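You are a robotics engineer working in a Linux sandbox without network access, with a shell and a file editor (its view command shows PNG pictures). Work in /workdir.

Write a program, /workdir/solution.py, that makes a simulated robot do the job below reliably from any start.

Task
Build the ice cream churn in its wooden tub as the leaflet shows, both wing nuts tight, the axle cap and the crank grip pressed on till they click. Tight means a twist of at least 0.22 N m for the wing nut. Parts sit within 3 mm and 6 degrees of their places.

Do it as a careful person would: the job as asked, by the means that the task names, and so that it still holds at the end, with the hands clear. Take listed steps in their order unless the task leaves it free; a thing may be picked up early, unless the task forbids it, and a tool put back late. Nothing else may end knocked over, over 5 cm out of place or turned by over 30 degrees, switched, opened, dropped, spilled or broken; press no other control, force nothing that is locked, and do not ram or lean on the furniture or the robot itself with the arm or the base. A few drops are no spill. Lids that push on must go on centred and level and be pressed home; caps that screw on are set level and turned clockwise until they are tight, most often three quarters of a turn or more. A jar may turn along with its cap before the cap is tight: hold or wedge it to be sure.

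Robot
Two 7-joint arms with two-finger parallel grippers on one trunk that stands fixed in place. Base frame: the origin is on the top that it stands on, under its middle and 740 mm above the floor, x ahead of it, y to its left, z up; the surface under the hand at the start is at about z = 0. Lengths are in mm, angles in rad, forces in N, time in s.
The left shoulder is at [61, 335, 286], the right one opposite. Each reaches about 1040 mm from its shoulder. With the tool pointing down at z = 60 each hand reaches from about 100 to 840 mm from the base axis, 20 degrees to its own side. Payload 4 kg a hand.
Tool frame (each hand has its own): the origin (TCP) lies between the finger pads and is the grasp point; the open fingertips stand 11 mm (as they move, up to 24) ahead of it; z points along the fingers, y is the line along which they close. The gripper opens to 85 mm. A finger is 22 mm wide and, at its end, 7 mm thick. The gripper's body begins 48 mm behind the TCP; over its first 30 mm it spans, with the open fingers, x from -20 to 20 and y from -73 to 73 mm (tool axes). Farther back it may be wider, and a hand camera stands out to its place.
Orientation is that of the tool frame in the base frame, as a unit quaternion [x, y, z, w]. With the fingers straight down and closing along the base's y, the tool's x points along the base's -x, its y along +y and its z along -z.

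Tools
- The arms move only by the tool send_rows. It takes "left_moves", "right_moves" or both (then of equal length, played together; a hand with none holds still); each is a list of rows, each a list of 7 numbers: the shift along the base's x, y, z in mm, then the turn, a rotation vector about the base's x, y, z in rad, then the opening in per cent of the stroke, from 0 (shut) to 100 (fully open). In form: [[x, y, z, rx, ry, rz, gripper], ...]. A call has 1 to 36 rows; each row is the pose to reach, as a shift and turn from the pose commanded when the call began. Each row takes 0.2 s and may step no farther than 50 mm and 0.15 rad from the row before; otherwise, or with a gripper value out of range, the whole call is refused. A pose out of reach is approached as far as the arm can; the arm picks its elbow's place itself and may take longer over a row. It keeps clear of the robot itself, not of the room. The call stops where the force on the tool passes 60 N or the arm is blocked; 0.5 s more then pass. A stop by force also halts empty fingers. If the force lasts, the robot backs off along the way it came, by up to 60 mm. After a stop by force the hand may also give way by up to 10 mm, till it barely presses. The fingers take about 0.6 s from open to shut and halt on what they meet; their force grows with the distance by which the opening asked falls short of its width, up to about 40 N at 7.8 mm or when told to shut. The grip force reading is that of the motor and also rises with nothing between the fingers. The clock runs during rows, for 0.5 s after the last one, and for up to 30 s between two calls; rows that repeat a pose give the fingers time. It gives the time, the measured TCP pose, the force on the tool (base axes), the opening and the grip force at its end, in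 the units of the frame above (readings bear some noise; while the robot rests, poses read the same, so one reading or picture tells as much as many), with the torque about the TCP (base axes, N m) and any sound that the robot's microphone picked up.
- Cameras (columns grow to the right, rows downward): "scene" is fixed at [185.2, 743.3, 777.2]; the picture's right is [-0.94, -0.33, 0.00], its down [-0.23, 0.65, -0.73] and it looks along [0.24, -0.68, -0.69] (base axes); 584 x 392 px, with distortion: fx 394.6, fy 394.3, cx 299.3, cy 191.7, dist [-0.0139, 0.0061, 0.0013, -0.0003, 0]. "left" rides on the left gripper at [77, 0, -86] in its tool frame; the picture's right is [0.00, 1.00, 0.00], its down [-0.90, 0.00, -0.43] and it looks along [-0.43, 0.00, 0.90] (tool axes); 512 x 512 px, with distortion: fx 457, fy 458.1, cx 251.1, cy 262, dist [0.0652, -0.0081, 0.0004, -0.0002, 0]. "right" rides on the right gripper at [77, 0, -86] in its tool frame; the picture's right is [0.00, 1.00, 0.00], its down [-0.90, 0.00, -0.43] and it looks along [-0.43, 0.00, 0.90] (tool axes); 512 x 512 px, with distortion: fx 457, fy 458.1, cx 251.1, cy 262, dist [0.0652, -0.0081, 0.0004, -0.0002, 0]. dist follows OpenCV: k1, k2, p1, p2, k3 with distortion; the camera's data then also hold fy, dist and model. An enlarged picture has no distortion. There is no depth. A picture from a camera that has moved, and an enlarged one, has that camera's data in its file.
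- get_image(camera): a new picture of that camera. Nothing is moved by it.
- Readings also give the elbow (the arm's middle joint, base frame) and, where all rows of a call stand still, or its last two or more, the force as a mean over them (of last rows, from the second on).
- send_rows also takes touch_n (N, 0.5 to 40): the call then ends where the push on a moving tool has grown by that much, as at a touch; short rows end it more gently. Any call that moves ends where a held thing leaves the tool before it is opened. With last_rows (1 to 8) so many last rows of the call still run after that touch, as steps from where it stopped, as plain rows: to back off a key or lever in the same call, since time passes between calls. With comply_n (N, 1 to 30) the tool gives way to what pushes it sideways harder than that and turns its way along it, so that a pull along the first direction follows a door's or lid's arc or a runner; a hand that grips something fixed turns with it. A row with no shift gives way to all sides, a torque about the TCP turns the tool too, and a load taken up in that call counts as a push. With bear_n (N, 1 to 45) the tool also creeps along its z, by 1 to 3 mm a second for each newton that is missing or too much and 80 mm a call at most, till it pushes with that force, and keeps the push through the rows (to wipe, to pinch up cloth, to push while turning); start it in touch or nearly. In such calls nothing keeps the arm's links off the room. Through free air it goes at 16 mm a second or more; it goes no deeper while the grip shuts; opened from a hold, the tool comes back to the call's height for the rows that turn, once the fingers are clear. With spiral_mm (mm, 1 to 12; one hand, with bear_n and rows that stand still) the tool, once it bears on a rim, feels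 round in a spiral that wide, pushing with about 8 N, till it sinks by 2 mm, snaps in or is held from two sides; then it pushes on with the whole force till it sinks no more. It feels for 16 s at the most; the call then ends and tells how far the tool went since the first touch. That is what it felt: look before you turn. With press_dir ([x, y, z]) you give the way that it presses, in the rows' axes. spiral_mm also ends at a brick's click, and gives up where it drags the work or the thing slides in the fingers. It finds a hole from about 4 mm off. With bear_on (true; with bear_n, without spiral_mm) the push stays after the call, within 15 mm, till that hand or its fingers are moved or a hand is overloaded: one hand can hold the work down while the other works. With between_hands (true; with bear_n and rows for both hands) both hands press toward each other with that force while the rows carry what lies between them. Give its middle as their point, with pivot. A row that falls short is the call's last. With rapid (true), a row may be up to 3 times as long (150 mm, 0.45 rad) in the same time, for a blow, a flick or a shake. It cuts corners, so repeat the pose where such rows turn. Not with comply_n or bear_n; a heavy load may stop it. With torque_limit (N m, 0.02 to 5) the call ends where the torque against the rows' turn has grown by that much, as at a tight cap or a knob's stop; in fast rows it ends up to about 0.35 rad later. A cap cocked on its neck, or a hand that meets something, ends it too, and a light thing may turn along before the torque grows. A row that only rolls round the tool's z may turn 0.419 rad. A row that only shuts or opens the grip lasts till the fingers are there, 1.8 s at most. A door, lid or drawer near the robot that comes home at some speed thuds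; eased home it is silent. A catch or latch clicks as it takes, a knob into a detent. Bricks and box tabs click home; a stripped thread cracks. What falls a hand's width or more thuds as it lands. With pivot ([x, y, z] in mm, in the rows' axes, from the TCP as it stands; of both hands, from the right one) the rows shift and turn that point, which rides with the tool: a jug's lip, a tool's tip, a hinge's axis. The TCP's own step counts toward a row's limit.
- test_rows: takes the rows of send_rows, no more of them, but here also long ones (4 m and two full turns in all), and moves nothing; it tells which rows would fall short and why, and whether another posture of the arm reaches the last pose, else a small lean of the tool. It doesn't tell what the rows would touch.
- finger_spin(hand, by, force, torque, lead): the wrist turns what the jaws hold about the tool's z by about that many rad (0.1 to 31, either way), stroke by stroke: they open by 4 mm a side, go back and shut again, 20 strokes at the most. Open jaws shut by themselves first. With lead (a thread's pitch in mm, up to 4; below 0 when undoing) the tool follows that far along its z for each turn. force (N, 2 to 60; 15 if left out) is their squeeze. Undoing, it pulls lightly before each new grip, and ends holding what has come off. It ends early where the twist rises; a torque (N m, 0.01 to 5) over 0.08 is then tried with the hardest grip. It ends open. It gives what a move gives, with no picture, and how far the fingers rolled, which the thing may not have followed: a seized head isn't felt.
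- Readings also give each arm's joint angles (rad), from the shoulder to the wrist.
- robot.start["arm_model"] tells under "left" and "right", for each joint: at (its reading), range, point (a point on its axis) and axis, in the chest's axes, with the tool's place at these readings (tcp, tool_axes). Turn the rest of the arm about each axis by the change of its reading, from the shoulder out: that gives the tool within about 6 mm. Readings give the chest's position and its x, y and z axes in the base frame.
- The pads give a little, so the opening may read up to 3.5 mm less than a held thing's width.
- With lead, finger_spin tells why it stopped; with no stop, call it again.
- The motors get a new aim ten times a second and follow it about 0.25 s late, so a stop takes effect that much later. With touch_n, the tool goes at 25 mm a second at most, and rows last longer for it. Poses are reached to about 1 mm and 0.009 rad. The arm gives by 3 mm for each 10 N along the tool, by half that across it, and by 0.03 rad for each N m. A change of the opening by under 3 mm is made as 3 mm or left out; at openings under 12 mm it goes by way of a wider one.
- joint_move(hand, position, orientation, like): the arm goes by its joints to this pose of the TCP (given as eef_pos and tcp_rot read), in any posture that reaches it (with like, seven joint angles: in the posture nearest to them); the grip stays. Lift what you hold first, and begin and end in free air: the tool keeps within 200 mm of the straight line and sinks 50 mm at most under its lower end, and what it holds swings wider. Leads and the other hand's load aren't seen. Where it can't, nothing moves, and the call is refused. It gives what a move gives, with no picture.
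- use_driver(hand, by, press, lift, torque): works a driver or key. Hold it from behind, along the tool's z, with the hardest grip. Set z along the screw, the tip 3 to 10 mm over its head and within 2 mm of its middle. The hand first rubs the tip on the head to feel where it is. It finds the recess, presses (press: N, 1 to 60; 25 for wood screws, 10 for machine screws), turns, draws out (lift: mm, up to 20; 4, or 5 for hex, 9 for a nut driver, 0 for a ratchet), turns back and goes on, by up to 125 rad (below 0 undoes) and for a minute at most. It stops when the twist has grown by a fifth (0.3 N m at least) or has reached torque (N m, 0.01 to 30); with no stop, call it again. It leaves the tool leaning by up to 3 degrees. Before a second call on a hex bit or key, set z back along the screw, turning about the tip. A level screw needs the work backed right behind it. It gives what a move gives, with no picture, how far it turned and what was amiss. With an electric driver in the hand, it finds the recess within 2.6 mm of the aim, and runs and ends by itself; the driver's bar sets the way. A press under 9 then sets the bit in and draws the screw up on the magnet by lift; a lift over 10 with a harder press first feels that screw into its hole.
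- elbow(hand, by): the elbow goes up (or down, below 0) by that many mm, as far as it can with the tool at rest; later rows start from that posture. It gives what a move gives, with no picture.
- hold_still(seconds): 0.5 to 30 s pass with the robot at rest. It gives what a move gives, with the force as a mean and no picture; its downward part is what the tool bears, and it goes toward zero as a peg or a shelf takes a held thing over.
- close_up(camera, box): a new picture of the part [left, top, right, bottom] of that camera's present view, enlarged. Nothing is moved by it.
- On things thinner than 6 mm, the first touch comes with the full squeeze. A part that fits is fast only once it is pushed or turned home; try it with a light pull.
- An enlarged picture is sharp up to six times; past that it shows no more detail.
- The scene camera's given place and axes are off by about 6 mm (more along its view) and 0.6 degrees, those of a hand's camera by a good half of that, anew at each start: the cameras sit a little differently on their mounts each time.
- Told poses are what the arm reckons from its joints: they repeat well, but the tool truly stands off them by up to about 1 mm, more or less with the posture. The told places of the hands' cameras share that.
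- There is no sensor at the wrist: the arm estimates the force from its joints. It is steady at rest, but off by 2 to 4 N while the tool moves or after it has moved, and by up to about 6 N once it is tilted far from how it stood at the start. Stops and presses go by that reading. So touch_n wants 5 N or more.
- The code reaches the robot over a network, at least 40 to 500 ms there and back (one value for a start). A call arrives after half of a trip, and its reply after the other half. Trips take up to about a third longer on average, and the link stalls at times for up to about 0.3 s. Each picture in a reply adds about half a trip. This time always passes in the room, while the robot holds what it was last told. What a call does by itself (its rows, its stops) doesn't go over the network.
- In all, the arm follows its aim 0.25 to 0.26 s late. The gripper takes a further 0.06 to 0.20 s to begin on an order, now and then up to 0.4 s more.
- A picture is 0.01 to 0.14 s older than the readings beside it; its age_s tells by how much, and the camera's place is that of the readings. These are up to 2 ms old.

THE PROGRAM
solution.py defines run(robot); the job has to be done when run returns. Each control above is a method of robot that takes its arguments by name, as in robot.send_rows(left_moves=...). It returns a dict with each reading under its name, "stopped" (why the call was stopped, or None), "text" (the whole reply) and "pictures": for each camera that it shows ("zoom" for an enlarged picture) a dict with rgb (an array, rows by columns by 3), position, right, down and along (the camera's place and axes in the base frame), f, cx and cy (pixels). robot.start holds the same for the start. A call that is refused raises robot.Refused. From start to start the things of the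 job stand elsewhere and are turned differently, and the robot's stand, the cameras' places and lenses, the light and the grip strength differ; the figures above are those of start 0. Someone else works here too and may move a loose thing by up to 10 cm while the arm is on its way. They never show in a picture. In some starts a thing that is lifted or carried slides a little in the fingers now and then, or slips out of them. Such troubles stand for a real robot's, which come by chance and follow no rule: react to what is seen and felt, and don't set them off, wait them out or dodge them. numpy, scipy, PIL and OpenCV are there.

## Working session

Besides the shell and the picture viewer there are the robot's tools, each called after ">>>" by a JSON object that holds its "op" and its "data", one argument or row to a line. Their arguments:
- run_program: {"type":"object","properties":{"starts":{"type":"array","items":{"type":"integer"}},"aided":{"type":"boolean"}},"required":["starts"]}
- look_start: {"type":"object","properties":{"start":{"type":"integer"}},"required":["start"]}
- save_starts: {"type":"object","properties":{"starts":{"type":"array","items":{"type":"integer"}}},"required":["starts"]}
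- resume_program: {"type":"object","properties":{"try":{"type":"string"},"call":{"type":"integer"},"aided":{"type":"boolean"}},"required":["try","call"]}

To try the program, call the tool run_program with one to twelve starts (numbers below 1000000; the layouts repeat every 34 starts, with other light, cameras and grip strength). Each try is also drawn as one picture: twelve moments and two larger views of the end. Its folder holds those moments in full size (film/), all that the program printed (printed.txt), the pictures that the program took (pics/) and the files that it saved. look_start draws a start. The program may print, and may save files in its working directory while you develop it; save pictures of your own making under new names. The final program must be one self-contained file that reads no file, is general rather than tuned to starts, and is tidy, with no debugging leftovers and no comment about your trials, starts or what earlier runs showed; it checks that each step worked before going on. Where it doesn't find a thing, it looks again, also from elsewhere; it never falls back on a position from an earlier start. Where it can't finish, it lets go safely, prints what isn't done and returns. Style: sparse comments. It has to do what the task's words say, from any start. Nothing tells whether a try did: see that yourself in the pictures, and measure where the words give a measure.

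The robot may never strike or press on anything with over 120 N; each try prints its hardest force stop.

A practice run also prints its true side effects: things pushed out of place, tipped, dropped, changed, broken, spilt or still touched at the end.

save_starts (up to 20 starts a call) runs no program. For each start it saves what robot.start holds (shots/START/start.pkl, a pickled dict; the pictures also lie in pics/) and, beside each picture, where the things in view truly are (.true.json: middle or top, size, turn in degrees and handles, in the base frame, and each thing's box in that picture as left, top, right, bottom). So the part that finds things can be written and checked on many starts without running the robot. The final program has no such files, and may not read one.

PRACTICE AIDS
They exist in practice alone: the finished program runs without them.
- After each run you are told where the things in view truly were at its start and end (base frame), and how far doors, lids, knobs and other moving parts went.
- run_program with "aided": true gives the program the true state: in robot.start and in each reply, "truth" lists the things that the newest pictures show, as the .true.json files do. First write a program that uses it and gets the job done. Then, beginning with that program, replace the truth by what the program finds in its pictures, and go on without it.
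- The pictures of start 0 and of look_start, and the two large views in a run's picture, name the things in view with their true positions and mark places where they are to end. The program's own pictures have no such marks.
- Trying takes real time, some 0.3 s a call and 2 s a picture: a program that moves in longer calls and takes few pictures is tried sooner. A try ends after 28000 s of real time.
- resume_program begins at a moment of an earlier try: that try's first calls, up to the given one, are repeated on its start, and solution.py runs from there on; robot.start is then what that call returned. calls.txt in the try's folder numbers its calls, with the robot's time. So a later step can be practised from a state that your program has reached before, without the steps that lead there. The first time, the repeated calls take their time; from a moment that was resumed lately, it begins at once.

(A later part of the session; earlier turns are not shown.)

```bash
cd /workdir; cat dev/p1_base.py dev/p2_shape.py dev/p3_parts.py
```

```text
"""Builds the ice cream churn in its tub, in the order of the leaflet.

Lengths are in mm and angles in rad; poses are 4 x 4 matrices.
"""
import collections
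import contextlib
import copy
import functools
import itertools

import cv2
import numpy as np
from numpy.linalg import inv
from scipy.ndimage import gaussian_filter, median_filter
from scipy.spatial import ConvexHull, Delaunay, cKDTree
from scipy.spatial.distance import cdist
from scipy.spatial.transform import Rotation

PI = np.pi
X, Y, Z = np.eye(3)
HANDS = ("left", "right")


class Trouble(Exception):
    """A step did not work out."""


class Refused(Trouble):
    """The robot would not make a move."""


class Unclear(Trouble):
    """A picture does not show how a part sits in the fingers."""


class Lost(Trouble):
    """A part has to be found again."""


class NotFound(Trouble):
    """A part shows nowhere."""


class Missed(Lost):
    """A part is not where it seemed to be."""


class Stuck(Lost):
    """No grasp can take a part from where it seems to be."""


# ---------------------------------------------------------------- geometry

def unit(v):
    v = np.asarray(v, float)
    return v / np.maximum(np.linalg.norm(v, axis=-1, keepdims=True), 1e-12)


def norm(v):
    return float(np.linalg.norm(v))


def wrap(angle, period=2 * PI):
    return (angle + period / 2) % period - period / 2


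def pose(at=(0, 0, 0), rot=None):
    T = np.eye(4)
    T[:3, 3] = at
    if rot is not None:
        T[:3, :3] = rot
    return T


def shift(x=0.0, y=0.0, z=0.0):
    return pose((x, y, z))


def turn(vector):
    return pose(rot=cv2.Rodrigues(np.asarray(vector, float))[0])


def flat(x, y, yaw, z=0.0):
    return shift(x, y, z) @ turn(Z * yaw)


def about(point, vector):
    return pose(point) @ turn(vector) @ pose(-np.asarray(point))


def nudge(step):
    return pose(step[:3]) @ turn(step[3:])


def apply(T, points):
    return np.asarray(points, float) @ T[:3, :3].T + T[:3, 3]


def rotvec(T):
    return Rotation.from_matrix(T[:3, :3]).as_rotvec()


def heading(v):
    return float(np.arctan2(v[1], v[0]))


def yaw_of(T):
    return heading(T[:3, 0])


def lean_of(T):
    return angle_between(T[:3, 2], Z)


def way(angle):
    return np.array([np.cos(angle), np.sin(angle), 0.0])


def angle_between(a, b):
    return float(np.arctan2(norm(np.cross(a, b)), np.dot(a, b)))


def swing(a, b):
    """The shortest turn that takes direction a to b, as a rotation vector."""
    return unit(np.cross(a, b)) * angle_between(a, b)


def directions(count):
    """Unit vectors that are spread evenly over all ways."""
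    z = np.linspace(-1, 1, 2 * count + 1)[1::2]
    return np.array([np.sqrt(1 - h * h) * way(2.4 * k) + h * Z for k, h in enumerate(z)])


def circle(r, at=(0, 0), first=0.0, last=2 * PI):
    a = np.linspace(first, last, 49)
    return np.c_[at[0] + r * np.cos(a), at[1] + r * np.sin(a)]


def rectangle(width, depth, at=(0, 0)):
    return np.array([[1, -1], [1, 1], [-1, 1], [-1, -1]]) * (width / 2, depth / 2) + at


def spaced(path, step):
    """Evenly spaced points along a polyline, and its direction at each."""
    legs = np.diff(path, axis=0)
    ends = np.cumsum(np.linalg.norm(legs, axis=1))
    count = max(16, int(ends[-1] / step / 4) * 4)
    along = (np.arange(count) + 0.5) * ends[-1] / count
    k = np.searchsorted(ends, along)
    return path[k + 1] - unit(legs[k]) * (ends[k] - along)[:, None], unit(legs[k])


def raised(points, z):
    return np.c_[points, np.full(len(points), z)]

# ---------------------------------------------------------------- shapes

class Raster:
    """A plane figure, slightly shrunk, for quick inside tests."""

    def __init__(self, outline, holes=(), cell=0.25):
        self.low, self.cell = outline.min(0) - 1.0, cell
        size = ((outline.max(0) + 1.0 - self.low) / cell).astype(int) + 1
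        mask = np.zeros(size[::-1], np.uint8)
        for ring, value in [(outline, 1)] + [(h, 0) for h in holes]:
            cv2.fillPoly(mask, [np.round((ring - self.low) / cell).astype(np.int32)], value)
        self.mask = cv2.erode(mask, np.ones((3, 3), np.uint8)) > 0

    def holds(self, u, v):
        i = np.clip((u - self.low[0]) / self.cell + 0.5, 0, self.mask.shape[1] - 1).astype(int)
        j = np.clip((v - self.low[1]) / self.cell + 0.5, 0, self.mask.shape[0] - 1).astype(int)
        return self.mask[j, i]


class Shape:
    """The solids of a part and the edges that a camera can see of it.

    An edge sample is a row: a point, the tangent there, and for a rounded edge the normals
    of its two faces, as such an edge shows only where just one of them is turned to the eye.
    """

    def __init__(self, step):
        self.step = step
        self.edges = np.zeros((0, 12))
        self.walls = np.zeros((0, 6))
        self.solids = []
        self.skin = np.zeros((0, 3))

    def outline(self, ring, z, frame=np.eye(4), between=np.zeros((2, 2))):
        """Adds an anticlockwise outline at height z; a rounded one lies between two (outward, upward) slopes."""
        p, t = spaced(np.r_[ring, ring[:1]], self.step)
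        t = raised(t, 0) @ frame[:3, :3].T
        normals = [up * np.cross(t, frame[:3, 2]) - out * frame[:3, 2] for out, up in between]
        self.edges = np.r_[self.edges, np.hstack([apply(frame, raised(p, z)), t, *normals])]
        return self

    def line(self, a, b):
        a, b = np.array(a, float), np.array(b, float)
        count = max(2, int(norm(b - a) / self.step))
        p = a + np.outer((np.arange(count) + 0.5) / count, b - a)
        self.edges = np.r_[self.edges, np.c_[p, np.tile(unit(b - a), (count, 1)), 0 * p, 0 * p]]
        return self

    def prism(self, ring, z0, z1, holes=(), faces="tb", frame=np.eye(4)):
        """Adds an upright prism, with the edges of its top, bottom or vertical corners."""
        raster, back = Raster(ring, holes), inv(frame)

        def solid(p):
            q = apply(back, p)
            return raster.holds(q[..., 0], q[..., 1]) & (q[..., 2] > z0 + 0.3) & (q[..., 2] < z1 - 0.3)

        self.solids.append(solid)
        rim = np.r_[ring, spaced(np.r_[ring, ring[:1]], 1.5 * self.step)[0]]
        skin = [raised(rim, z) for z in np.linspace(z0, z1, int((z1 - z0) / self.step / 1.5) + 2)]
        grid = np.mgrid[tuple(map(slice, ring.min(0), ring.max(0), [2 * self.step] * 2))].reshape(2, -1).T
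        skin.append(raised(grid[raster.holds(*grid.T)], z1))
        self.skin = np.r_[self.skin, apply(frame, np.concatenate(skin))]
        for face, z in (("b", z0), ("t", z1)):
            if face in faces:
                for edge in (ring, *holes):
                    self.outline(edge, z, frame)
        if "v" in faces:
            for p in ring:
                self.line(apply(frame, [*p, z0]), apply(frame, [*p, z1]))
        return self

    def lathe(self, profile, rings=(), at=(0, 0), walls=None, soft=()):
        """Adds a turned solid; its (r, z) profile runs up the outside and down the inside."""
        profile = np.array(profile, float)
        raster = Raster(np.where(profile * (1, 0) + (0, 1) > 0, profile, -1.0))
        self.solids.append(lambda p: raster.holds(np.hypot(p[..., 0] - at[0], p[..., 1] - at[1]), p[..., 2]))
        for r, z in np.r_[profile, spaced(profile, 1.5 * self.step)[0]]:
            self.skin = np.r_[self.skin, raised(spaced(circle(r + 0.01, at), 1.5 * self.step)[0], z)]
        for r, z in profile[list(rings)]:
            self.outline(circle(r, at), z)
        for k in soft:
            self.outline(circle(profile[k, 0], at), profile[k, 1], between=np.diff(profile[k - 1:k + 2], axis=0))
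        for k, (a, b) in enumerate(zip(profile, profile[1:])):
            if b[1] - a[1] > 1.5 and a[0] > 0 and (walls is None or k in walls):
                count = max(1, round(norm(b - a) / self.step))
                for s in (np.arange(count) + 0.5) / count:
                    self.walls = np.r_[self.walls, [[*at, *(a + s * (b - a)), *unit(b - a)]]]
        return self

    def box(self):
        return np.array([self.skin.min(0), self.skin.max(0)])

    def tree(self):
        return cKDTree(self.skin)

    def sparse(self):
        """A few points that are spread over the whole surface."""
        picked, apart = [], np.full(len(self.skin), np.inf)
        while apart.max() > 5 and len(picked) < 150:
            picked.append(self.skin[apart.argmax()])
            apart = np.minimum(apart, np.linalg.norm(self.skin - picked[-1], axis=1))
        return np.array(picked)

    def middle(self):
        return self.sparse.mean(0)

    def extent(self):
        return np.linalg.norm(self.sparse - self.middle, axis=1).max()

    def hull(self):
        return ConvexHull(self.skin - self.middle).equations

    def bottom(self, T):
        return (self.skin @ T[2, :3]).min() + T[2, 3]

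    def grounded(self, T):
        """The same pose, raised or lowered till the shape touches the table."""
        return shift(z=-self.bottom(T)) @ T

    def settled(self, T):
        """The pose in which the shape comes to rest on the table when it is let go at T."""
        down = -T[2, :3]
        for _ in range(12):
            down = self.hull[np.argmin(self.hull[:, :3] @ down / self.hull[:, 3]), :3]
        return self.grounded(about(apply(T, self.middle), swing(T[:3, :3] @ down, -Z)) @ T)

    def near(self, point, radius):
        """The same solids, with only the edges round a point."""
        piece = copy.copy(self)
        piece.edges = self.edges[np.linalg.norm(self.edges[:, :3] - point, axis=1) < radius]
        x, y, r, z = self.walls.T[:4]
        piece.walls = self.walls[np.hypot(np.hypot(x - point[0], y - point[1]) + r, z - point[2]) < radius]
        return piece

    def samples(self, eye):
        """All edge samples, with the contours of turned solids as seen from the eye."""
        x, y, r, z, dr, dz = self.walls.T
        dx, dy = eye[0] - x, eye[1] - y
        cos = (r + dr / dz * (eye[2] - z)) / np.maximum(np.hypot(dx, dy), 1e-6)
        facing = ((eye - self.edges[:, None, :3]) * self.edges[:, 6:].reshape(-1, 2, 3)).sum(2)
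        rows = [self.edges[facing.prod(1) <= 0, :6]]
        for side in (1, -1):
            a = np.arctan2(dy, dx) + side * np.arccos(np.clip(cos, -1, 1))
            c, s = np.cos(a), np.sin(a)
            contour = np.c_[x + r * c, y + r * s, z, dr * c, dr * s, dz]
            rows.append(contour[abs(cos) < 0.9])
        return np.concatenate(rows)

    def hides(self, points, eye):
        """Which points have this shape between them and the eye."""
        low, high = self.box
        ray = unit(eye - points) + 1e-9
        a, b = (low - points) / ray, (high - points) / ray
        near, far = np.maximum(np.minimum(a, b).max(1), 0.8), np.maximum(a, b).min(1)
        hit = np.flatnonzero(near < far)
        hidden = np.zeros(len(points), bool)
        if len(hit):
            count = int(np.clip((far - near)[hit].max() / 0.8, 2, 120))
            s = near[hit, None] + (far - near)[hit, None] * np.linspace(0, 1, count) ** 1.5
            p = points[hit, None] + ray[hit, None] * s[..., None]
            for solid in self.solids:
                hidden[hit] |= solid(p).any(1)
        return hidden


def cogs(teeth, root, tip, phase=0.0):
    tooth = np.array([(root, -2.0), (tip - 2.7, -2.0), (tip, -0.8), (tip, 0.8), (tip - 2.7, 2.0), (root, 2.0)])
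    return np.concatenate([tooth @ turn(Z * 2 * PI * (k + phase) / teeth)[:2, :2].T for k in range(teeth)])


def rounded(width, depth, r):
    middles = rectangle(width - 2 * r, depth - 2 * r)
    return np.concatenate([circle(r, m, (k - 1) * PI / 2, k * PI / 2)[::12] for k, m in enumerate(middles)])


def make_block():
    s = Shape(2.5).prism(rounded(48, 22, 2.5), 0, 124, faces="b")
    s.outline(rounded(47.4, 21.4, 2.5), 123.3, between=[(0, 1), (-1, 0)])
    for p in rectangle(46.8, 20.8):
        s.line((*p, 3), (*p, 122))
    return s.lathe([(0, 125), (7, 125), (7, 130.3), (6.3, 131), (0, 131)], rings=(2,))


def make_can():
    return Shape(3.0).lathe([(0, 0), (46, 0), (46, 128), (44.6, 128), (44.6, 2), (0, 2)], rings=(1, 2, 3))


def make_paddle():
    s = Shape(2.0).prism(rectangle(7, 7), 161, 171, faces="tv")
    s.lathe([(0, 10), (5, 10), (5, 161), (0, 161)], rings=(2,))
    s.prism(rectangle(80, 6), 0, 7).prism(rectangle(5, 80), 0, 6)
    for side in (turn(Z * 0), turn(Z * PI)):
        s.prism(rectangle(5, 5, (37.5, 0)), 7, 104, faces="tv", frame=side)
        for z in (30, 62, 94):
            s.prism(rectangle(14.5, 2.2), 5, 35, faces="v", frame=side @ shift(z=z) @ turn(X * 0.62) @ turn(Y * PI / 2))
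    return s


def make_cover():
    profile = [(41, 0), (44, 0), (44, 6), (49, 6), (49, 9), (14, 9), (14, 21), (6.1, 21), (6.1, 6), (41, 6)]
    return Shape(2.0).lathe(profile, rings=(3, 4, 5, 6, 7), walls=(5,))


def make_bridge():
    half = np.r_[circle(20, (48, 0), 0.927, PI - 0.927)[::8], circle(22, (0, 0), 0.814, PI - 0.814)[::6]]
    back = (half * (1, -1))[::-1]
    ring = np.r_[circle(16, (112, 0), -PI / 2, PI / 2)[::2], half, circle(16, (-112, 0), PI / 2, 1.5 * PI)[::2], back]
    s = Shape(2.5).prism(ring, 0, 10, [circle(4.6, (112, 0)), circle(4.6, (-112, 0)), circle(8.3)])
    s.lathe([(0, 10), (11, 10), (11, 18), (0, 18)], rings=(2,), at=(48, 0))
    return s.lathe([(0, 18), (5, 18), (5, 50), (4, 51), (0, 51)], rings=(2, 3), at=(48, 0))


def make_nut():
    s = Shape(1.0).lathe([(4.2, 0), (8, 0), (8, 10.8), (4.2, 10.8)], rings=(0, 1, 2, 3))
    wing = np.array([(7, 2), (17, 8), (19, 18), (13, 18), (7, 10)], float)
    for side in (0, PI):
        s.prism(wing, -2, 2, faces="tbv", frame=turn(Z * side) @ turn(X * PI / 2))
    return s


def make_bush():
    return Shape(1.0).lathe([(5.4, 0), (7.8, 0), (7.8, 10), (12.5, 10), (12.5, 18), (5.4, 18)], rings=(0, 1, 3, 4, 5))


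def make_small_gear():
    return Shape(1.2).prism(cogs(12, 14.2, 20.5), 0, 10, [rectangle(7.8, 7.8)])


def make_large_gear():
    s = Shape(1.5).prism(cogs(20, 26.2, 32.5, 0.5), 0, 10, [circle(5.6)])
    s.lathe([(5.6, 10), (15, 10), (15, 14), (5.6, 14)], rings=(2,))
    return s.prism(rectangle(18, 18), 14, 22, [circle(5.6)], "tv")


def make_crank():
    ring = np.r_[circle(10, (62, 0), -1.44, 1.44)[::2], circle(18, (0, 0), 1.44, 2 * PI - 1.44)[::2]]
    s = Shape(1.5).prism(ring, 0, 8, [rectangle(19.1, 19.1)])
    return s.lathe([(0, 8), (4, 8), (4, 29), (3, 30), (0, 30)], rings=(3,), at=(62, 0))


def make_cap():
    profile = [(5, 0), (11, 0), (11, 12.5), (9, 15), (3, 16), (0, 16), (0, 12), (5, 12)]
    return Shape(1.0).lathe(profile, rings=(1,), soft=(2, 3))


def make_grip():
    profile = [(4.3, 0), (10.5, 0), (9.5, 10), (13.5, 29), (13.2, 32), (9, 39), (0, 40), (0, 22), (4.3, 22)]
    return Shape(1.2).lathe(profile, rings=(0, 1), soft=(3, 4, 5))


def make_tub():
    s = Shape(2.5)
    s.lathe([(0, 0), (90, 0), (94, 114), (84.2, 114), (82, 12), (0, 12)], rings=(2, 3), walls=())
    s.lathe([(51.3, 12), (51.3, 22.9), (48, 22.9), (47, 20.7), (47, 12)], rings=(1, 3), walls=())
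    for side in (1, -1):
        at = (0, 65.8 * side)
        s.prism(rectangle(56.7, 29.3, at), 12, 75.2, [rectangle(50.2, 23.9, at)], "t")
        at = (112 * side, 0)
        s.prism(rectangle(32, 26, (108 * side, 0)), 108, 120, faces="")
        s.lathe([(0, 120), (9, 120), (9, 159.2), (8, 160), (0, 160)], rings=(2,), at=at)
        s.lathe([(0, 160), (4, 160), (4, 178.5), (3, 180.2), (0, 180.2)], rings=(3,), at=at, walls=(1,))
    return s


def make_leaflet():
    board = shift(0, -97, 11) @ turn(X * PI / 3)
    s = Shape(8.0).prism(rectangle(420, 297, (0, 148.5)), -6, 0, faces="t", frame=board)
    return s.prism(rectangle(420, 193), 0, 4, faces="")


def make_finger():
    profile = np.array([(0, 0), (0, -70), (28, -70), (26, -45), (12, -20), (8, 0)], float)
    return Shape(4.0).prism(profile, -12, 12, faces="", frame=pose(rot=np.c_[Y, Z, X]))


def make_pads():
    """The edges of the wide open finger pads, in the tool's frame."""
    s = Shape(1.5)
    for side in (1, -1):
        s.line((-11.5, 43.15 * side, -25.5), (-11.5, 43.15 * side, 6.5)).line((-8, 42.35 * side, 9.85), (8, 42.35 * side, 9.85))
        s.line((11, 44.35 * side, -25.5), (11, 44.35 * side, 6.5)).line((11.6, 44.6 * side, -26.95), (11.6, 49.6 * side, -26.95))
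    return s


class Kind:
    """A sort of part.

    period: the turn that maps it onto itself, 0 if it is round; guise: a turn that nearly does.
    clarity: how well its edges show in a close picture.
    blob: the width and the height of its patch in a picture from above.
    tones: its colour against the table, each with how far it may stray.
    holds: pinches that can build it in; spare: pinches that can only move it about.
    """

    def __init__(self, name, shape, period, clarity, blob, tones, holds=(), spare=(), guise=None):
        self.name, self.shape, self.period, self.clarity, self.blob = name, shape, period, clarity, blob
        self.tones = {"red": (0.01, 0.06), "blue": (-0.02, 0.07), **tones}
        self.holds, self.spare = list(holds), list(spare)
        self.turns = [turn(Z * a) for a in np.arange(0, 6.28, period or PI / 12)]
        self.guises = [turn(Z * a) for a in np.arange(guise, period - 0.01, guise)] if guise else []

    def rests(self):
        """The ways in which the part can lie on the table, upright first."""
        rests = [np.eye(4)]
        for down in [Z, *directions(200)]:
            T = self.shape.settled(turn(swing(down + 1e-6 * X, -Z)))
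            if all(angle_between(T[2, :3], (known @ S)[2, :3]) > 0.2 for known in rests for S in self.turns):
                rests.append(T)
        return rests


# The middle of a pinch, the heading of its closing line, the width there, how far the fingertips go past it,
# and the slope of the closing line.
Pinch = collections.namedtuple("Pinch", "middle heading width depth slope", defaults=[0.0])


def all_round(middle, width, depth, count=8):
    return [Pinch(middle, k * PI / count, width, depth) for k in range(count)]


def across_block(z):
    return [Pinch((0, 0, z), PI / 2, 22, 9), Pinch((0, 0, z), 0, 48, 9)]


RED = dict(red=(0.85, 0.25), blue=(-0.05, 0.15))
STEEL = dict(busy=(1, 0.4))
TUB = Kind("tub", make_tub(), PI, 0.75, (170, 70), dict(bright=(-0.6, 0.5), red=(0.19, 0.08), blue=(-0.23, 0.1)))
LEAFLET = Kind("leaflet", make_leaflet(), 2 * PI, 0.85, (300, 130), {})
BLOCK = Kind("freezer block", make_block(), PI, 0.75, (45, 85), dict(red=(-0.5, 0.2), blue=(0.3, 0.13)),
             holds=across_block(116), spare=across_block(85) + across_block(25))
CAN = Kind("cream can", make_can(), 0, 0.58, (90, 110), dict(bright=(-0.8, 0.45)),
           holds=[Pinch((44.6, 0, 116), 0, 4, 12)], spare=[Pinch((44.6, 0, 122), 0, 4, 4)])
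PADDLE = Kind("paddle", make_paddle(), PI, 0.55, (70, 60), STEEL, holds=all_round((0, 0, 148), 10, 13, 4),
              spare=all_round((0, 0, 125), 10, 9), guise=PI / 2)
COVER = Kind("cover", make_cover(), 0, 0.52, (95, 9), dict(bright=(0.03, 0.25), red=(-0.1, 0.04), blue=(0.03, 0.04)),
             holds=[Pinch((0, 0, 16), 0, 28, 5.2)], spare=[Pinch((0, 0, 24), 0, 28, 8.5), Pinch((42.5, 0, -4), 0, 3, 5)])
BRIDGE = Kind("bridge", make_bridge(), 2 * PI, 0.82, (130, 10), RED, holds=[Pinch((0, 0, 5), PI / 2, 34, 3.0)],
              spare=all_round((48, 0, 38), 10, 12) + [Pinch((x, 0, 5), PI / 2, 34, 6) for x in (-85, 85)]
              + [Pinch((-24, 0, 5), PI / 2, 10, 6, PI / 2)], guise=PI)
NUT = Kind("wing nut", make_nut(), PI, 0.5, (22, 9), STEEL, holds=[Pinch((0, 0, 6), PI / 2 - 0.3, 16, 3.5)],
           spare=[Pinch((0, 0, 6), PI / 2 + k * 0.3, 16, 3.5) for k in (1, 0)]
           + [Pinch((0, 0, 15), k * 0.3, 38 - abs(k), 9) for k in (0, 1, -1)])
BUSH = Kind("bush", make_bush(), 0, 0.75, (25, 15), dict(red=(0.22, 0.12), blue=(-0.7, 0.3)),
            holds=[Pinch((0, 0, 14), 0, 25, 2.5)])
SMALL_GEAR = Kind("small gear", make_small_gear(), PI / 2, 0.55, (38, 9), dict(red=(0.21, 0.1), blue=(-0.9, 0.3)),
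                  holds=[Pinch((0, 0, 5), k * PI / 12, 40, 3.3) for k in (1, 3, 5)], guise=PI / 6)
LARGE_GEAR = Kind("large gear", make_large_gear(), PI / 2, 0.55, (60, 11),
                  dict(bright=(0.35, 0.4), blue=(-0.08, 0.12), busy=(1, 0.5)), holds=[Pinch((0, 0, 18), 0, 18, 2.8)],
                  spare=all_round((0, 0, 5), 64, 3.3, 10)[:5], guise=PI / 10)
CRANK = Kind("crank", make_crank(), 2 * PI, 0.82, (55, 8), RED, holds=[Pinch((0, 0, 4), PI / 2, 36, 2.4)],
             spare=all_round((62, 0, 21), 8, 9) + [Pinch((28, 0, 4), PI / 2, 8, 5, PI / 2)])
CAP = Kind("axle cap", make_cap(), 0, 0.7, (22, 12), dict(bright=(-0.95, 0.3)), holds=[Pinch((0, 0, 9), 0, 22, 5)])
GRIP = Kind("crank grip", make_grip(), 0, 0.78, (30, 14), dict(red=(0.19, 0.07), blue=(-0.33, 0.09)),
            holds=[Pinch((0, 0, 29), 0, 27, 9)])
FINGER, PADS = make_finger(), make_pads()


class Thing:
    """One part: its pose where that is known, its seat in the tub once it is built in, and where it was seen in error."""

    def __init__(self, kind):
        self.kind, self.shape, self.name = kind, kind.shape, kind.name
        self.T = self.seat = self.last_seen = None
        self.mirages = []

    @property
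    def middle(self):
        return apply(self.T, self.shape.middle)

    def place(self, T):
        """Notes where the part was seen; the small gear is the same either way up."""
        self.T = T @ about((0, 0, 5), X * PI) if self.kind is SMALL_GEAR and T[2, 2] < 0 else T

    def forget(self):
        self.last_seen, self.T = self.T, None

    def credit(self, T):
        """A little for a pose that rests as the part last did, and a debit where it was seen so in error."""
        def rests_like(known):
            return known is not None and any(angle_between(T[2, :3], (known @ S)[2, :3]) < 0.3 for S in self.kind.turns)

        errors = sum(rests_like(M) and norm(apply(T - M, self.shape.middle)) < 15 for M in self.mirages)
        return 0.04 * rests_like(self.last_seen) - 0.1 * errors

    def surroundings(self, margin):
        points = apply(self.T, self.shape.sparse)
        return np.concatenate([points + margin * way(a) for a in np.arange(4) * PI / 2])
```

```bash
cd /workdir; cat dev/p4_view.py dev/p5_arm.py
```

```text
# ---------------------------------------------------------------- pictures

class Camera:
    """What a pinhole camera at pose T can see past the things that block it."""

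    def __init__(self, T, f, centre, size, blockers):
        self.T, self.f, self.centre, self.size, self.blockers = T, f, np.array(centre), np.array(size), blockers

    @property
    def eye(self):
        return self.T[:3, 3]

    def depth(self, points):
        return (points - self.eye) @ self.T[:3, 2]

    def project(self, points):
        q = (points - self.eye) @ self.T[:3, :3]
        return self.centre + self.f * q[..., :2] / np.maximum(q[..., 2:], 1.0)

    def inside(self, uv, margin=6):
        return ((uv > margin) & (uv < self.size - 1 - margin)).all(-1)

    def on_plane(self, uv, z):
        uv = np.asarray(uv, float)
        ray = np.concatenate([(uv - self.centre) / self.f, np.ones_like(uv[..., :1])], -1) @ self.T[:3, :3].T
        return self.eye + ray * ((z - self.eye[2]) / np.minimum(ray[..., 2:], -0.02))

    def scale(self, point):
        """Pixels per mm at a point."""
        return self.f / max(self.depth(point), 1.0)

    def sees(self, points, others=()):
        seen = self.inside(self.project(points))
        for shape, T in [*self.blockers, *others]:
            back = inv(T)
            seen[seen] = ~shape.hides(apply(back, points[seen]), apply(back, self.eye))
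        return seen

    def edges_of(self, shape, T, others=(), most=1000, alone=False):
        """The edge samples of a shape at pose T that should be in sight, or would be if it were alone."""
        rows = shape.samples(apply(inv(T), self.eye))
        rows = rows[::len(rows) // most + 1]
        p = apply(T, rows[:, :3])
        across = np.linalg.norm(np.cross(rows[:, 3:6] @ T[:3, :3].T, unit(p - self.eye)), axis=1)
        seen = ~shape.hides(rows[:, :3], apply(inv(T), self.eye)) if alone else self.sees(p, [(shape, T), *others])
        return rows[seen & (across > 0.3)]

    def trace(self, rows, T):
        """Pixels of edge samples, and the normals of the edges there."""
        p = apply(T, rows[:, :3])
        uv = self.project(p)
        t = unit(self.project(p + 0.1 * rows[:, 3:6] @ T[:3, :3].T) - uv)
        return uv, np.c_[t[:, 1], -t[:, 0]]


class View(Camera):
    """A picture without distortion, and the camera that took it."""

    def __init__(self, picture, T, blockers):
        self.rgb = picture["rgb"]
        super().__init__(T, picture["f"], (picture["cx"], picture["cy"]), self.rgb.shape[1::-1], blockers)
        if "dist" in picture:
            lens, plain = (np.array([[self.f, 0, self.centre[0]], [0, fy, self.centre[1]], [0, 0, 1]])
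                           for fy in (picture["fy"], self.f))
            dist = np.array(picture["dist"], float)
            maps = cv2.initUndistortRectifyMap(lens, dist, None, plain, self.rgb.shape[1::-1], cv2.CV_32FC1)
            self.rgb = cv2.remap(self.rgb, *maps, cv2.INTER_CUBIC, borderMode=cv2.BORDER_REPLICATE)
        self.log = cv2.GaussianBlur(np.log(self.rgb.astype(np.float32) + 20), (0, 0), 0.8)
        gx, gy = (cv2.Sobel(self.log, cv2.CV_32F, *d, scale=1 / 8) for d in ((1, 0), (0, 1)))
        a, b, c = (gx * gx).sum(2), (gy * gy).sum(2), (gx * gy).sum(2)
        self.energy = a + b
        self.faint = float(np.clip(3 * np.sqrt(np.percentile(self.energy, 35)), 0.012, 0.04))
        self.fields = {0: np.dstack([a - b, 2 * c]) / (self.energy + self.faint ** 2)[..., None]}

    def tones(self):
        """How much brighter, redder, bluer and busier than the bare table each pixel is."""
        r, g, b = self.log.transpose(2, 0, 1)
        tones = np.dstack([(r + g + b) / 3, r - g, b - g])
        small = cv2.resize(tones, (48, 48), interpolation=cv2.INTER_AREA)
        usual = np.median(small[:36].reshape(-1, 3), 0)
        table = np.clip(median_filter(small, (17, 17, 1)), usual - (0.35, 0.06, 0.06), usual + (0.35, 0.06, 0.06))
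        bright, red, blue = np.float32(tones - cv2.resize(cv2.blur(table, (5, 5)), r.shape[::-1])).transpose(2, 0, 1)
        busy = cv2.GaussianBlur(self.energy / (self.energy + 0.04 ** 2), (0, 0), 1.5)
        return dict(bright=np.clip(bright, -0.95, 0.35), red=red, blue=blue, busy=busy)

    def as_seen_by(self, other, image, z):
        """An image that goes with this picture, brought to another that was taken from about the same place."""
        pixels = np.dstack(np.meshgrid(*map(np.arange, other.size)))
        return self.pick(image, self.project(other.on_plane(pixels, z)))

    def changes(self, earlier):
        """How surely each pixel shows something else than in an earlier picture, from 0 to 1."""
        old, new, near = earlier.as_seen_by(self, earlier.log, 120), self.log, np.ones((3, 3))
        old += np.median(new - old, (0, 1))
        beyond = [np.maximum(a - cv2.dilate(b, near), cv2.erode(b, near) - a) for a, b in ((old, new), (new, old))]
        size = (np.maximum(np.maximum(*beyond), 0) ** 2).sum(2)
        return size / (size + 0.15 ** 2)

    def heed(self, mask):
        """From now on, only edges within this mask count."""
        self.fields = {0: self.fields[0] * cv2.dilate(mask, np.ones((7, 7)))[..., None]}

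    def pick(self, image, uv):
        uv = uv.astype(np.float32)
        return cv2.remap(image, uv[..., 0], uv[..., 1], cv2.INTER_LINEAR, borderMode=cv2.BORDER_REPLICATE)

    def find_edges(self, uv, normal, reach):
        """Offset to the clearest edge near each pixel along its normal, and that edge's strength."""
        s = np.arange(-np.ceil(reach) - 2, np.ceil(reach) + 2.1, 0.5)
        line = uv[:, None] + normal[:, None] * s[:, None]
        side = np.c_[-normal[:, 1], normal[:, 0]][:, None]
        colour = sum(self.pick(self.log, line + k * side) for k in (-1.5, 0, 1.5)) / 3
        slope = np.linalg.norm(colour[:, 4:] - colour[:, :-4], axis=2) / 2
        s = s[3:-3]
        before, here, after = slope[:, :-2], slope[:, 1:-1], slope[:, 2:]
        merit = np.sqrt(here) * np.exp(-0.5 * (s / (0.7 * reach)) ** 2) * ((here >= before) & (here > after))
        k = merit.argmax(1)
        i = np.arange(len(k))
        bend = np.minimum(before[i, k] - 2 * here[i, k] + after[i, k], -1e-9)
        offset = s[k] + np.clip(0.25 * (before[i, k] - after[i, k]) / bend, -0.5, 0.5)
        return offset, here[i, k] * (merit[i, k] > 0)

    def measure(self, rows, T, reach):
        """For each edge sample: its place, the shift that moves it across its edge, its miss and its weight."""
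        p = apply(T, rows[:, :3])
        uv, normal = self.trace(rows, T)
        scale = self.scale(p.mean(0))
        offset, strength = self.find_edges(uv, normal, max(reach * scale, 1.5))
        slope = np.stack([((self.project(p + 0.01 * e) - uv) * normal).sum(1) / 0.01 for e in np.eye(3)], 1)
        weight = strength ** 2 / (strength ** 2 + self.faint ** 2) * self.inside(uv)
        return p, slope / scale, offset / scale, weight

    def field(self, blur):
        """Edge direction at each pixel (as the doubled angle), faint edges counting less."""
        blur = max(0.5, round(2 * blur) / 2)
        if blur not in self.fields:
            self.fields[blur] = cv2.GaussianBlur(self.fields[0], (0, 0), blur)
        return self.fields[blur]

    def agreement(self, uv, normal, blur):
        """How well the picture has an edge at each of these pixels with these normals, from -1 to 1."""
        return (self.pick(self.field(blur), uv) * doubled(normal)).sum(2)

    def score(self, shape, T, others=(), slack=0.15, strict=False):
        """How well a shape's edges show; if strict, its worst side or direction counts for half."""
        rows = self.edges_of(shape, T, others)
        if len(rows) < 12:
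            return 0.0
        uv, normal = self.trace(rows, T)
        agrees = self.agreement(uv[None], normal, slack * self.scale(T[:3, 3]))[0]
        if not strict:
            return float(agrees.mean())
        ways, slant = circle(1)[:48:6].T, doubled(normal)
        rarity = 1 / ((np.maximum(slant @ slant.T, 0) ** 2).mean(1) + 0.05)
        groups = np.c_[((uv - uv.mean(0)) @ ways > 0) * rarity[:, None], np.maximum(slant @ ways, 0) + 0.02]
        return float(agrees.mean() + (agrees @ groups / (groups.sum(0) + 1e-9)).min()) / 2


def doubled(normal):
    return np.c_[normal[:, 0] ** 2 - normal[:, 1] ** 2, 2 * normal[:, 0] * normal[:, 1]]


def twist_columns(frame, points, slope):
    """How the misses change with a small shift and turn in the given frame."""
    local = slope @ frame[:3, :3]
    return np.c_[local, np.cross(apply(inv(frame), points), local)]


def robust_step(A, miss, weight, sigma, state, reach):
    """A least-squares step that ignores outliers and is drawn toward a zero state."""
    step, prior = np.zeros(len(sigma)), 1 / np.maximum(sigma, 1e-7) ** 2
    for width in (2, 1, 0.5, 0.35):
        w = weight / (1 + ((miss - A @ step) / (width * reach)) ** 2) ** 2
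        step = np.linalg.solve(A.T @ (A * w[:, None]) + np.diag(prior), A.T @ (w * miss) - prior * state)
    return step


def refine(views, shape, T, sigma, reach=3.0, others=(), frame=None):
    """Fits a pose to the edges in some pictures; sigma tells how free it is in the frame's six ways."""
    frame = pose(T[:3, 3]) if frame is None else frame
    state, fitted, edges = np.zeros(6), T, None
    for k, span in enumerate(np.geomspace(reach, max(0.6, 1.2 / views[0].scale(T[:3, 3])), 6)):
        edges = edges if k % 3 else [view.edges_of(shape, fitted, others) for view in views]
        found = [view.measure(rows, fitted, span) for view, rows in zip(views, edges) if len(rows) >= 12]
        if not found:
            return T
        p, slope, miss, weight = map(np.concatenate, zip(*found))
        weight *= EDGE_TRUST * len(found) / len(p)
        state += robust_step(twist_columns(frame, p, slope), miss, weight, np.array(sigma, float), state, span)
        fitted = frame @ nudge(state) @ inv(frame) @ T
    return fitted


def fit_hold(view, shape, T, frame):
    """The score and pose of a held part, which may have slid or swung about the line of the pinch in this frame."""
    def merit(fitted):
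        change = inv(T) @ fitted
        doubt = 0.008 * norm(apply(change, shape.middle) - shape.middle) + 0.4 * norm(rotvec(change))
        return view.score(shape, fitted, strict=True) - min(doubt, 0.09) + 0.02 * (fitted is kept)

    slips = itertools.product((0, -4, 4), range(0, 25, 4), (0, -0.12, 0.12, -0.25, 0.25, -0.45, 0.45, -0.7, 0.7))
    poses = [frame @ nudge((x, 0, z, 0, tilt, 0)) @ inv(frame) @ T for x, z, tilt in slips]
    poses.sort(key=lambda P: -view.score(shape, P, slack=1.2, strict=True))
    kept = refine([view], shape, T, IN_HAND, 2.5, frame=frame)
    best = max([kept] + [refine([view], shape, P, 3 * IN_HAND, 3.0, frame=frame) for P in [T, *poses[:5]]], key=merit)
    return view.score(shape, best), best


def pad_offset(views, tools):
    """Roughly how far a camera sits from its told place, going by the open fingers in its pictures."""
    offsets, scores = np.mgrid[-11:12, -11:12, -15:16:3].reshape(3, -1).T, 0
    for view, tool in zip(views, tools):
        uv = view.project(apply(tool, PADS.edges[:, :3]) - (offsets @ view.T[:3, :3].T)[:, None])
        scores += view.agreement(uv, view.trace(PADS.edges, tool)[1], 2.0).mean(1)
    return offsets[scores.argmax()]


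def calibrate(views, tools, T, others):
    """The error of a camera's mount, and the tub's pose, from several pictures of the tub and the open fingers."""
    count, told, frame = len(views), [view.T for view in views], pose(T[:3, 3])
    sigma = np.r_[ON_TABLE, [5] * 3, [0.007] * 3, [0.1] * 3 * count]
    state = np.r_[np.zeros(6), pad_offset(views, tools), np.zeros(3 + 3 * count)]
    views[1].T = told[1] @ nudge(state[6:12])
    T = search(views[1], TUB.shape, turn(Z * (yaw_of(T) - 0.1)), 0.2, T[:3, 3], 18, others)[1]
    for span in (9, 7, 5, 4, 3, 2, 1.5, 1, 0.8, 0.8):
        tub, blocks = frame @ nudge(state[:6]) @ inv(frame) @ T, []
        for k, (view, tool) in enumerate(zip(views, tools)):
            view.T = pose(state[12:].reshape(-1, 3)[k]) @ told[k] @ nudge(state[6:12])
            for rows, at, afar in ((view.edges_of(TUB.shape, tub, others), tub, 1), (PADS.edges, tool, 0)):
                p, slope, miss, weight = view.measure(rows, at, span if afar else min(span / 2, 1.2))
                jitter = np.kron(np.eye(count)[k], -slope)
                columns = np.c_[afar * twist_columns(frame, p, slope), -twist_columns(view.T, p, slope), afar * jitter]
                blocks.append((columns, miss, weight * 10 * EDGE_TRUST / len(p)))
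        state += robust_step(*map(np.concatenate, zip(*blocks)), sigma, state, span)
    return nudge(state[6:12]), frame @ nudge(state[:6]) @ inv(frame) @ T


def best_shift(view, shape, T, radius, step, others=()):
    """Slides a pose over the table to where the picture's edges agree best with it."""
    rows = view.edges_of(shape, T, others, most=170)
    if len(rows) < 15:
        return -1.0, T
    span = np.arange(-radius, radius + step / 2, step)
    shifts = raised([p for p in itertools.product(span, span) if norm(p) < radius + step / 2], 0)
    uv = view.project(apply(T, rows[:, :3]) + shifts[:, None])
    scores = view.agreement(uv, view.trace(rows, T)[1], 0.5 * step * view.scale(T[:3, 3])).mean(1)
    return scores.max() * len(rows) / (len(rows) + 10), pose(shifts[scores.argmax()]) @ T


def search(view, shape, rest, period, centre, radius, others=()):
    """The best fit of a shape that rests near a point, turned any way about the upright."""
    middle = apply(rest, shape.middle) * (1, 1, 0)
    extent = np.linalg.norm((apply(rest, shape.sparse) - middle)[:, :2], axis=1).max()
    finest = max(0.8, 1.3 / view.scale(centre))
    step = max(radius / 5, finest)
    yaws = np.linspace(0, period, int(period * extent / step / 2) + 1, endpoint=False)
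    poses = [flat(*centre[:2], yaw) @ pose(-middle) @ rest for yaw in yaws]
    found = [best_shift(view, shape, T, radius, step) for T in poses]
    while step > 1.5 * finest:
        radius, step = step, max(step / 2.5, finest)
        yaws = np.array([0, -2, 2][:3 if period else 1]) * step / extent
        poses = [T for _, T in sorted(found, key=lambda f: -f[0])[:4]]
        poses = [about(apply(T, shape.middle), Z * yaw) @ T for T in poses for yaw in yaws]
        found = [best_shift(view, shape, T, radius, step) for T in poses]
    poses = [T for _, T in sorted(found, key=lambda f: -f[0])[:2]]
    poses = [refine([view], shape, T, (20, 20, 0, 0, 0, bool(period)), 2 * step, others) for T in poses]
    return max(((view.score(shape, T, others), T) for T in poses), key=lambda f: f[0])


def pinpoint(view, shape, T, point, yaws, others):
    """The score and pose of a small feature that lies within a few mm of where it is expected."""
    poses = [about(point, Z * yaw) @ T for yaw in yaws]
    T = max((best_shift(view, shape, T, 4.0, 0.3, others) for T in poses), key=lambda found: found[0])[1]
    T = refine([view], shape, T, (1, 1, 0, 0, 0, 0.05 * (len(yaws) > 1)), 0.6, others, pose(point))
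    return view.score(shape, T, others), T


def patches(view, kind, free, most):
    """The pixels where the picture has a patch of this kind's colour and size."""
    like = np.exp(-0.5 * sum(((view.tones[name] - tone) / spread) ** 2 for name, (tone, spread) in kind.tones.items())) * free
    width, height = kind.blob
    sigma = 0.3 * width * view.scale(view.on_plane(np.array(like.shape) / 2, height))
    shrink = max(1, int(sigma / 2.5))
    like = cv2.resize(like, None, fx=1 / shrink, fy=1 / shrink, interpolation=cv2.INTER_AREA)
    inner, outer = (cv2.GaussianBlur(like, (0, 0), k * sigma / shrink) for k in (1, 2.2))
    if width < 35:
        r = int(3 * sigma / shrink) + 1
        outer = (outer + cv2.dilate(inner, cv2.circle(np.zeros((2 * r + 1,) * 2, np.uint8), (r, r), r, 1))) / 2
    response = inner - outer
    j, i = np.nonzero((response == cv2.dilate(response, np.ones((7, 7)))) & (response > 0.03))
    order = np.argsort(-response[j, i])[:most]
    return (np.c_[i, j][order] + 0.5) * shrink - 0.5


def uncovered(view, scenery, balls):
    """The pixels that show neither the fingers nor any of these things and balls."""
    free = np.ones(view.rgb.shape[:2], np.uint8)
    for ball in balls[view.depth(balls[:, :3]) > 2 * balls[:, 3]]:
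        u, v = view.project(ball[:3])
        cv2.circle(free, (int(u), int(v)), int(0.85 * ball[3] * view.scale(ball[:3])), 0, -1)
    for shape, T in [*view.blockers, *scenery]:
        points = apply(T, shape.sparse)
        if view.depth(points).min() > 5:
            hull = cv2.convexHull(np.clip(view.project(points), -5000, 5000).astype(np.int32))
            cv2.fillConvexPoly(free, hull, 0)
    return cv2.erode(free, np.ones((5, 5), np.uint8))


def locate(view, kind, rest, centre, radius, others=(), strict=False, sweep=2 * PI):
    """The score and pose of a part that rests near a point; a fallen one may be turned within the sweep."""
    upright = abs(rest[2, 2]) > 0.99
    rest = rest if upright else turn(-Z * sweep / 2) @ rest
    T = search(view, kind.shape, rest, kind.period if upright else sweep, centre, radius, others)[1]
    guises = [refine([view], kind.shape, T @ guise, ON_TABLE, 2.0, others) for guise in kind.guises if upright]
    score, T = max(((view.score(kind.shape, T, others, strict=strict), T) for T in [T, *guises]), key=lambda f: f[0])
    return score * min(1.0, 1.25 * view.sees(apply(T, kind.shape.sparse), others).mean()), T


def marked_places(views, masks, centre, reach, size, others):
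    """The points near a centre that the masks of several pictures mark most as holding a thing of this size."""
    grid = np.mgrid[-reach:reach + 1:8, -reach:reach + 1:8, 4:230:8].transpose(1, 2, 3, 0) + centre * (1, 1, 0)
    marks = np.array([view.pick(mask, view.project(grid.reshape(len(grid), -1, 3))) for view, mask in zip(views, masks)])
    marks = marks.reshape(-1, *grid.shape[:3])
    marked, votes = marks.max(0) > 0.5, np.zeros(grid.shape[:3])
    for view, mark in zip(views, marks):
        votes[marked] += (2 * mark[marked] - 1) * view.sees(grid[marked], others)
    votes = gaussian_filter(np.maximum(votes, 0) ** 2, size / 20, mode="constant")
    least = 0.25 * votes.max()
    for _ in range(3):
        if votes.max() > least:
            yield (best := grid.reshape(-1, 3)[votes.argmax()])
            votes[np.linalg.norm((grid - best)[..., :2], axis=3) < size + 20] = 0


def sightings(view, kind, centre):
    """Poses near a point, turned in any way, that match the edges of one picture; the best come first."""
    shape, sight, found = kind.shape, unit(centre - view.eye), []
    step = shape.extent / 14
    span = np.arange(-8, 9) * step * view.scale(centre) * (1 + 6 / shape.extent)
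    shifts = np.array([p for p in itertools.product(span, span) if norm(p) <= span[-1]])
    facings = [f for f in directions(300) if heading(f) % (2 * PI) < kind.period]
    for facing in facings or [turn(Y * a)[:3, 2] for a in np.linspace(0.01, 3.13, 24)]:
        T = pose(centre) @ turn(swing(facing, sight)) @ pose(-shape.middle)
        rows = view.edges_of(shape, T, alone=True)
        few, best = rows[::len(rows) // 100 + 1], (0.0, None, None)
        for P in (about(centre, sight * roll) @ T for roll in np.arange(0, 2 * PI, 0.12) if len(rows)):
            uv, normal = view.trace(few, P)
            scores = view.agreement(uv + shifts[:, None], normal, 0.6 * (span[1] - span[0])).mean(1) * len(rows) ** 0.5
            best = max(best, (scores.max(), P, shifts[scores.argmax()]), key=lambda f: f[0])
        if best[0] > 0:
            found.append((best[0], pose(view.T[:3, :2] @ best[2] / view.scale(centre)) @ best[1]))
    return [T for _, T in sorted(found, key=lambda f: -f[0])]


def evidence(views, shape, T, others, slack=0.3):
    """The sum of the agreement of a shape's edges with several pictures, and the count of those edges."""
    traces = [(view, *view.trace(rows, T)) for view in views if len(rows := view.edges_of(shape, T, others))]
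    agrees = [view.agreement(uv[None], normal, slack * view.scale(T[:3, 3]))[0] for view, uv, normal in traces]
    return sum(a.sum() for a in agrees), sum(map(len, agrees))


def is_supported(shape, T, others):
    """Whether a shape rests on the table or on one of these things."""
    points = apply(T, shape.skin[::len(shape.skin) // 500 + 1])
    gaps = (thing.tree.query(apply(inv(at), points), distance_upper_bound=7)[0].min() for thing, at in others)
    return shape.bottom(T) > -4 and (shape.bottom(T) < 4 or any(gap < 7 for gap in gaps))


def fit_anyhow(views, kind, centre, guesses, others):
    """Poses of a part that may lie in any way near a point, each with its rank and its score."""
    shape = kind.shape

    def rank(T, slack=0.3):
        total, count = evidence(views, shape, T, others, slack)
        return total / (count + 20) ** 0.5

    def fitted(T):
        for reach in (2 + shape.extent / 15, 2.0):
            T = refine(views, shape, T, (20, 20, 20, 0.3, 0.3, 0.3), reach, others, pose(apply(T, shape.middle)))
        return T

    poses = sorted(guesses, key=lambda T: -rank(T, 1.5))[:4]
    for view in views:
        for T in sightings(view, kind, centre)[:6]:
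            slides = np.outer(np.linspace(-1, 1, 21), unit(apply(T, shape.middle) - view.eye)) * (20 + shape.extent / 4)
            edges = [(v, rows) for v in views if len(rows := v.edges_of(shape, T, most=150, alone=True))]
            scores = sum(v.agreement(v.project(apply(T, rows[:, :3]) + slides[:, None]), v.trace(rows, T)[1],
                                     shape.extent / 20 * v.scale(centre)).mean(1) for v, rows in edges)
            poses.append(pose(slides[np.argmax(scores)]) @ T)
    poses = list(map(fitted, poses))
    poses += [fitted(max(poses, key=rank) @ guise) for guise in kind.guises]
    lying = [refine(views, shape, shape.settled(T), ON_TABLE, 3.0, others) for T in poses if abs(shape.bottom(T)) < 8]
    trusts = [(1.0 if is_supported(shape, T, others) else 0.6, T) for T in poses] + [(1.1, T) for T in lying]
    scores = [evidence(views, shape, T, others) for _, T in trusts]
    return [(trust * total / (count + 20) ** 0.5, min(trust, 1) * total / (count + 20), T)
            for (trust, T), (total, count) in zip(trusts, scores)]


EDGE_TRUST = 300.0
ON_TABLE = (20, 20, 0, 0, 0, 1)
IN_HAND = np.array([0.3, 0.3, 1.0, 0.01, 0.02, 0.03])

# ---------------------------------------------------------------- the arms

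class Arm:
    """Kinematics of one arm, which works with its elbow straight up."""

    def __init__(self, hand, start):
        model = start["arm_model"][hand]
        chest = pose(start["chest position"], np.transpose(start["chest axes"]))
        self.points = apply(chest, model["point"])
        self.axes = unit(model["axis"]) @ chest[:3, :3].T
        self.tool = chest @ pose(model["tcp"], Rotation.from_matrix(np.transpose(model["tool_axes"])).as_matrix())
        for k in reversed(range(7)):
            back = self.joint(k, -model["at"][k])
            self.points[k + 1:] = apply(back, self.points[k + 1:])
            self.axes[k + 1:] = self.axes[k + 1:] @ back[:3, :3].T
            self.tool = back @ self.tool
        self.low, self.high = np.transpose(model["range"]) + np.outer((1, -1), JOINT_MARGINS)
        self.root = flat(*self.points[0, :2], heading(self.axes[1]) - PI / 2, self.points[1, 2])
        self.signs = np.sign((self.axes @ self.root[:3, :3])[range(7), (2, 1, 2, 1, 2, 1, 2)])
        self.upper, self.fore, self.reach = np.diff([*self.points[1::2, 2], self.tool[2, 3]])
        self.offset = apply(inv(self.root), self.tool[:3, 3])[1]

    def joint(self, k, angle):
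        T = turn(self.axes[k] * angle)
        T[:3, 3] = self.points[k] - T[:3, :3] @ self.points[k]
        return T

    def place(self, q):
        """The tool's pose, and where shoulder, elbow and wrist are."""
        T, bends = np.eye(4), []
        for k in range(7):
            T = T @ self.joint(k, q[k])
            if k % 2:
                bends.append(apply(T, self.points[k]))
        return T @ self.tool, bends

    def solve(self, T):
        """The joint angles that put the tool at T, or None."""
        x, y, z = apply(inv(self.root), T[:3, 3] - self.reach * T[:3, 2])
        out = np.sqrt(max(x * x + y * y - self.offset ** 2, 0))
        cos = (out * out + z * z - self.upper ** 2 - self.fore ** 2) / (2 * self.upper * self.fore)
        if out < 80 or abs(cos) > 1:
            return None
        bearing, elbow = np.arctan2(y, x) - np.arctan2(self.offset, out), np.arccos(cos)
        lean = np.arctan2(out, z) - np.arctan2(self.fore * np.sin(elbow), self.upper + self.fore * cos)
        forearm = self.root @ turn(Z * bearing) @ turn(Y * (lean + elbow))
        R = forearm[:3, :3].T @ T[:3, :3] @ self.tool[:3, :3].T @ self.root[:3, :3]
        s = 1 if R[0, 2] > -0.3 * abs(R[1, 2]) else -1
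        wrist = np.arctan2(s * R[1, 2], s * R[0, 2]), s * np.arccos(min(R[2, 2], 1)), np.arctan2(s * R[2, 1], -s * R[2, 0])
        q = self.signs * (bearing, lean, 0, elbow, *wrist)
        return q if (q > self.low).all() and (q < self.high).all() and abs(q[5]) > 0.2 else None


JOINT_MARGINS = (0.1, 0.1, 0.1, 0.1, 0.1, 0.08, 0.2)
```

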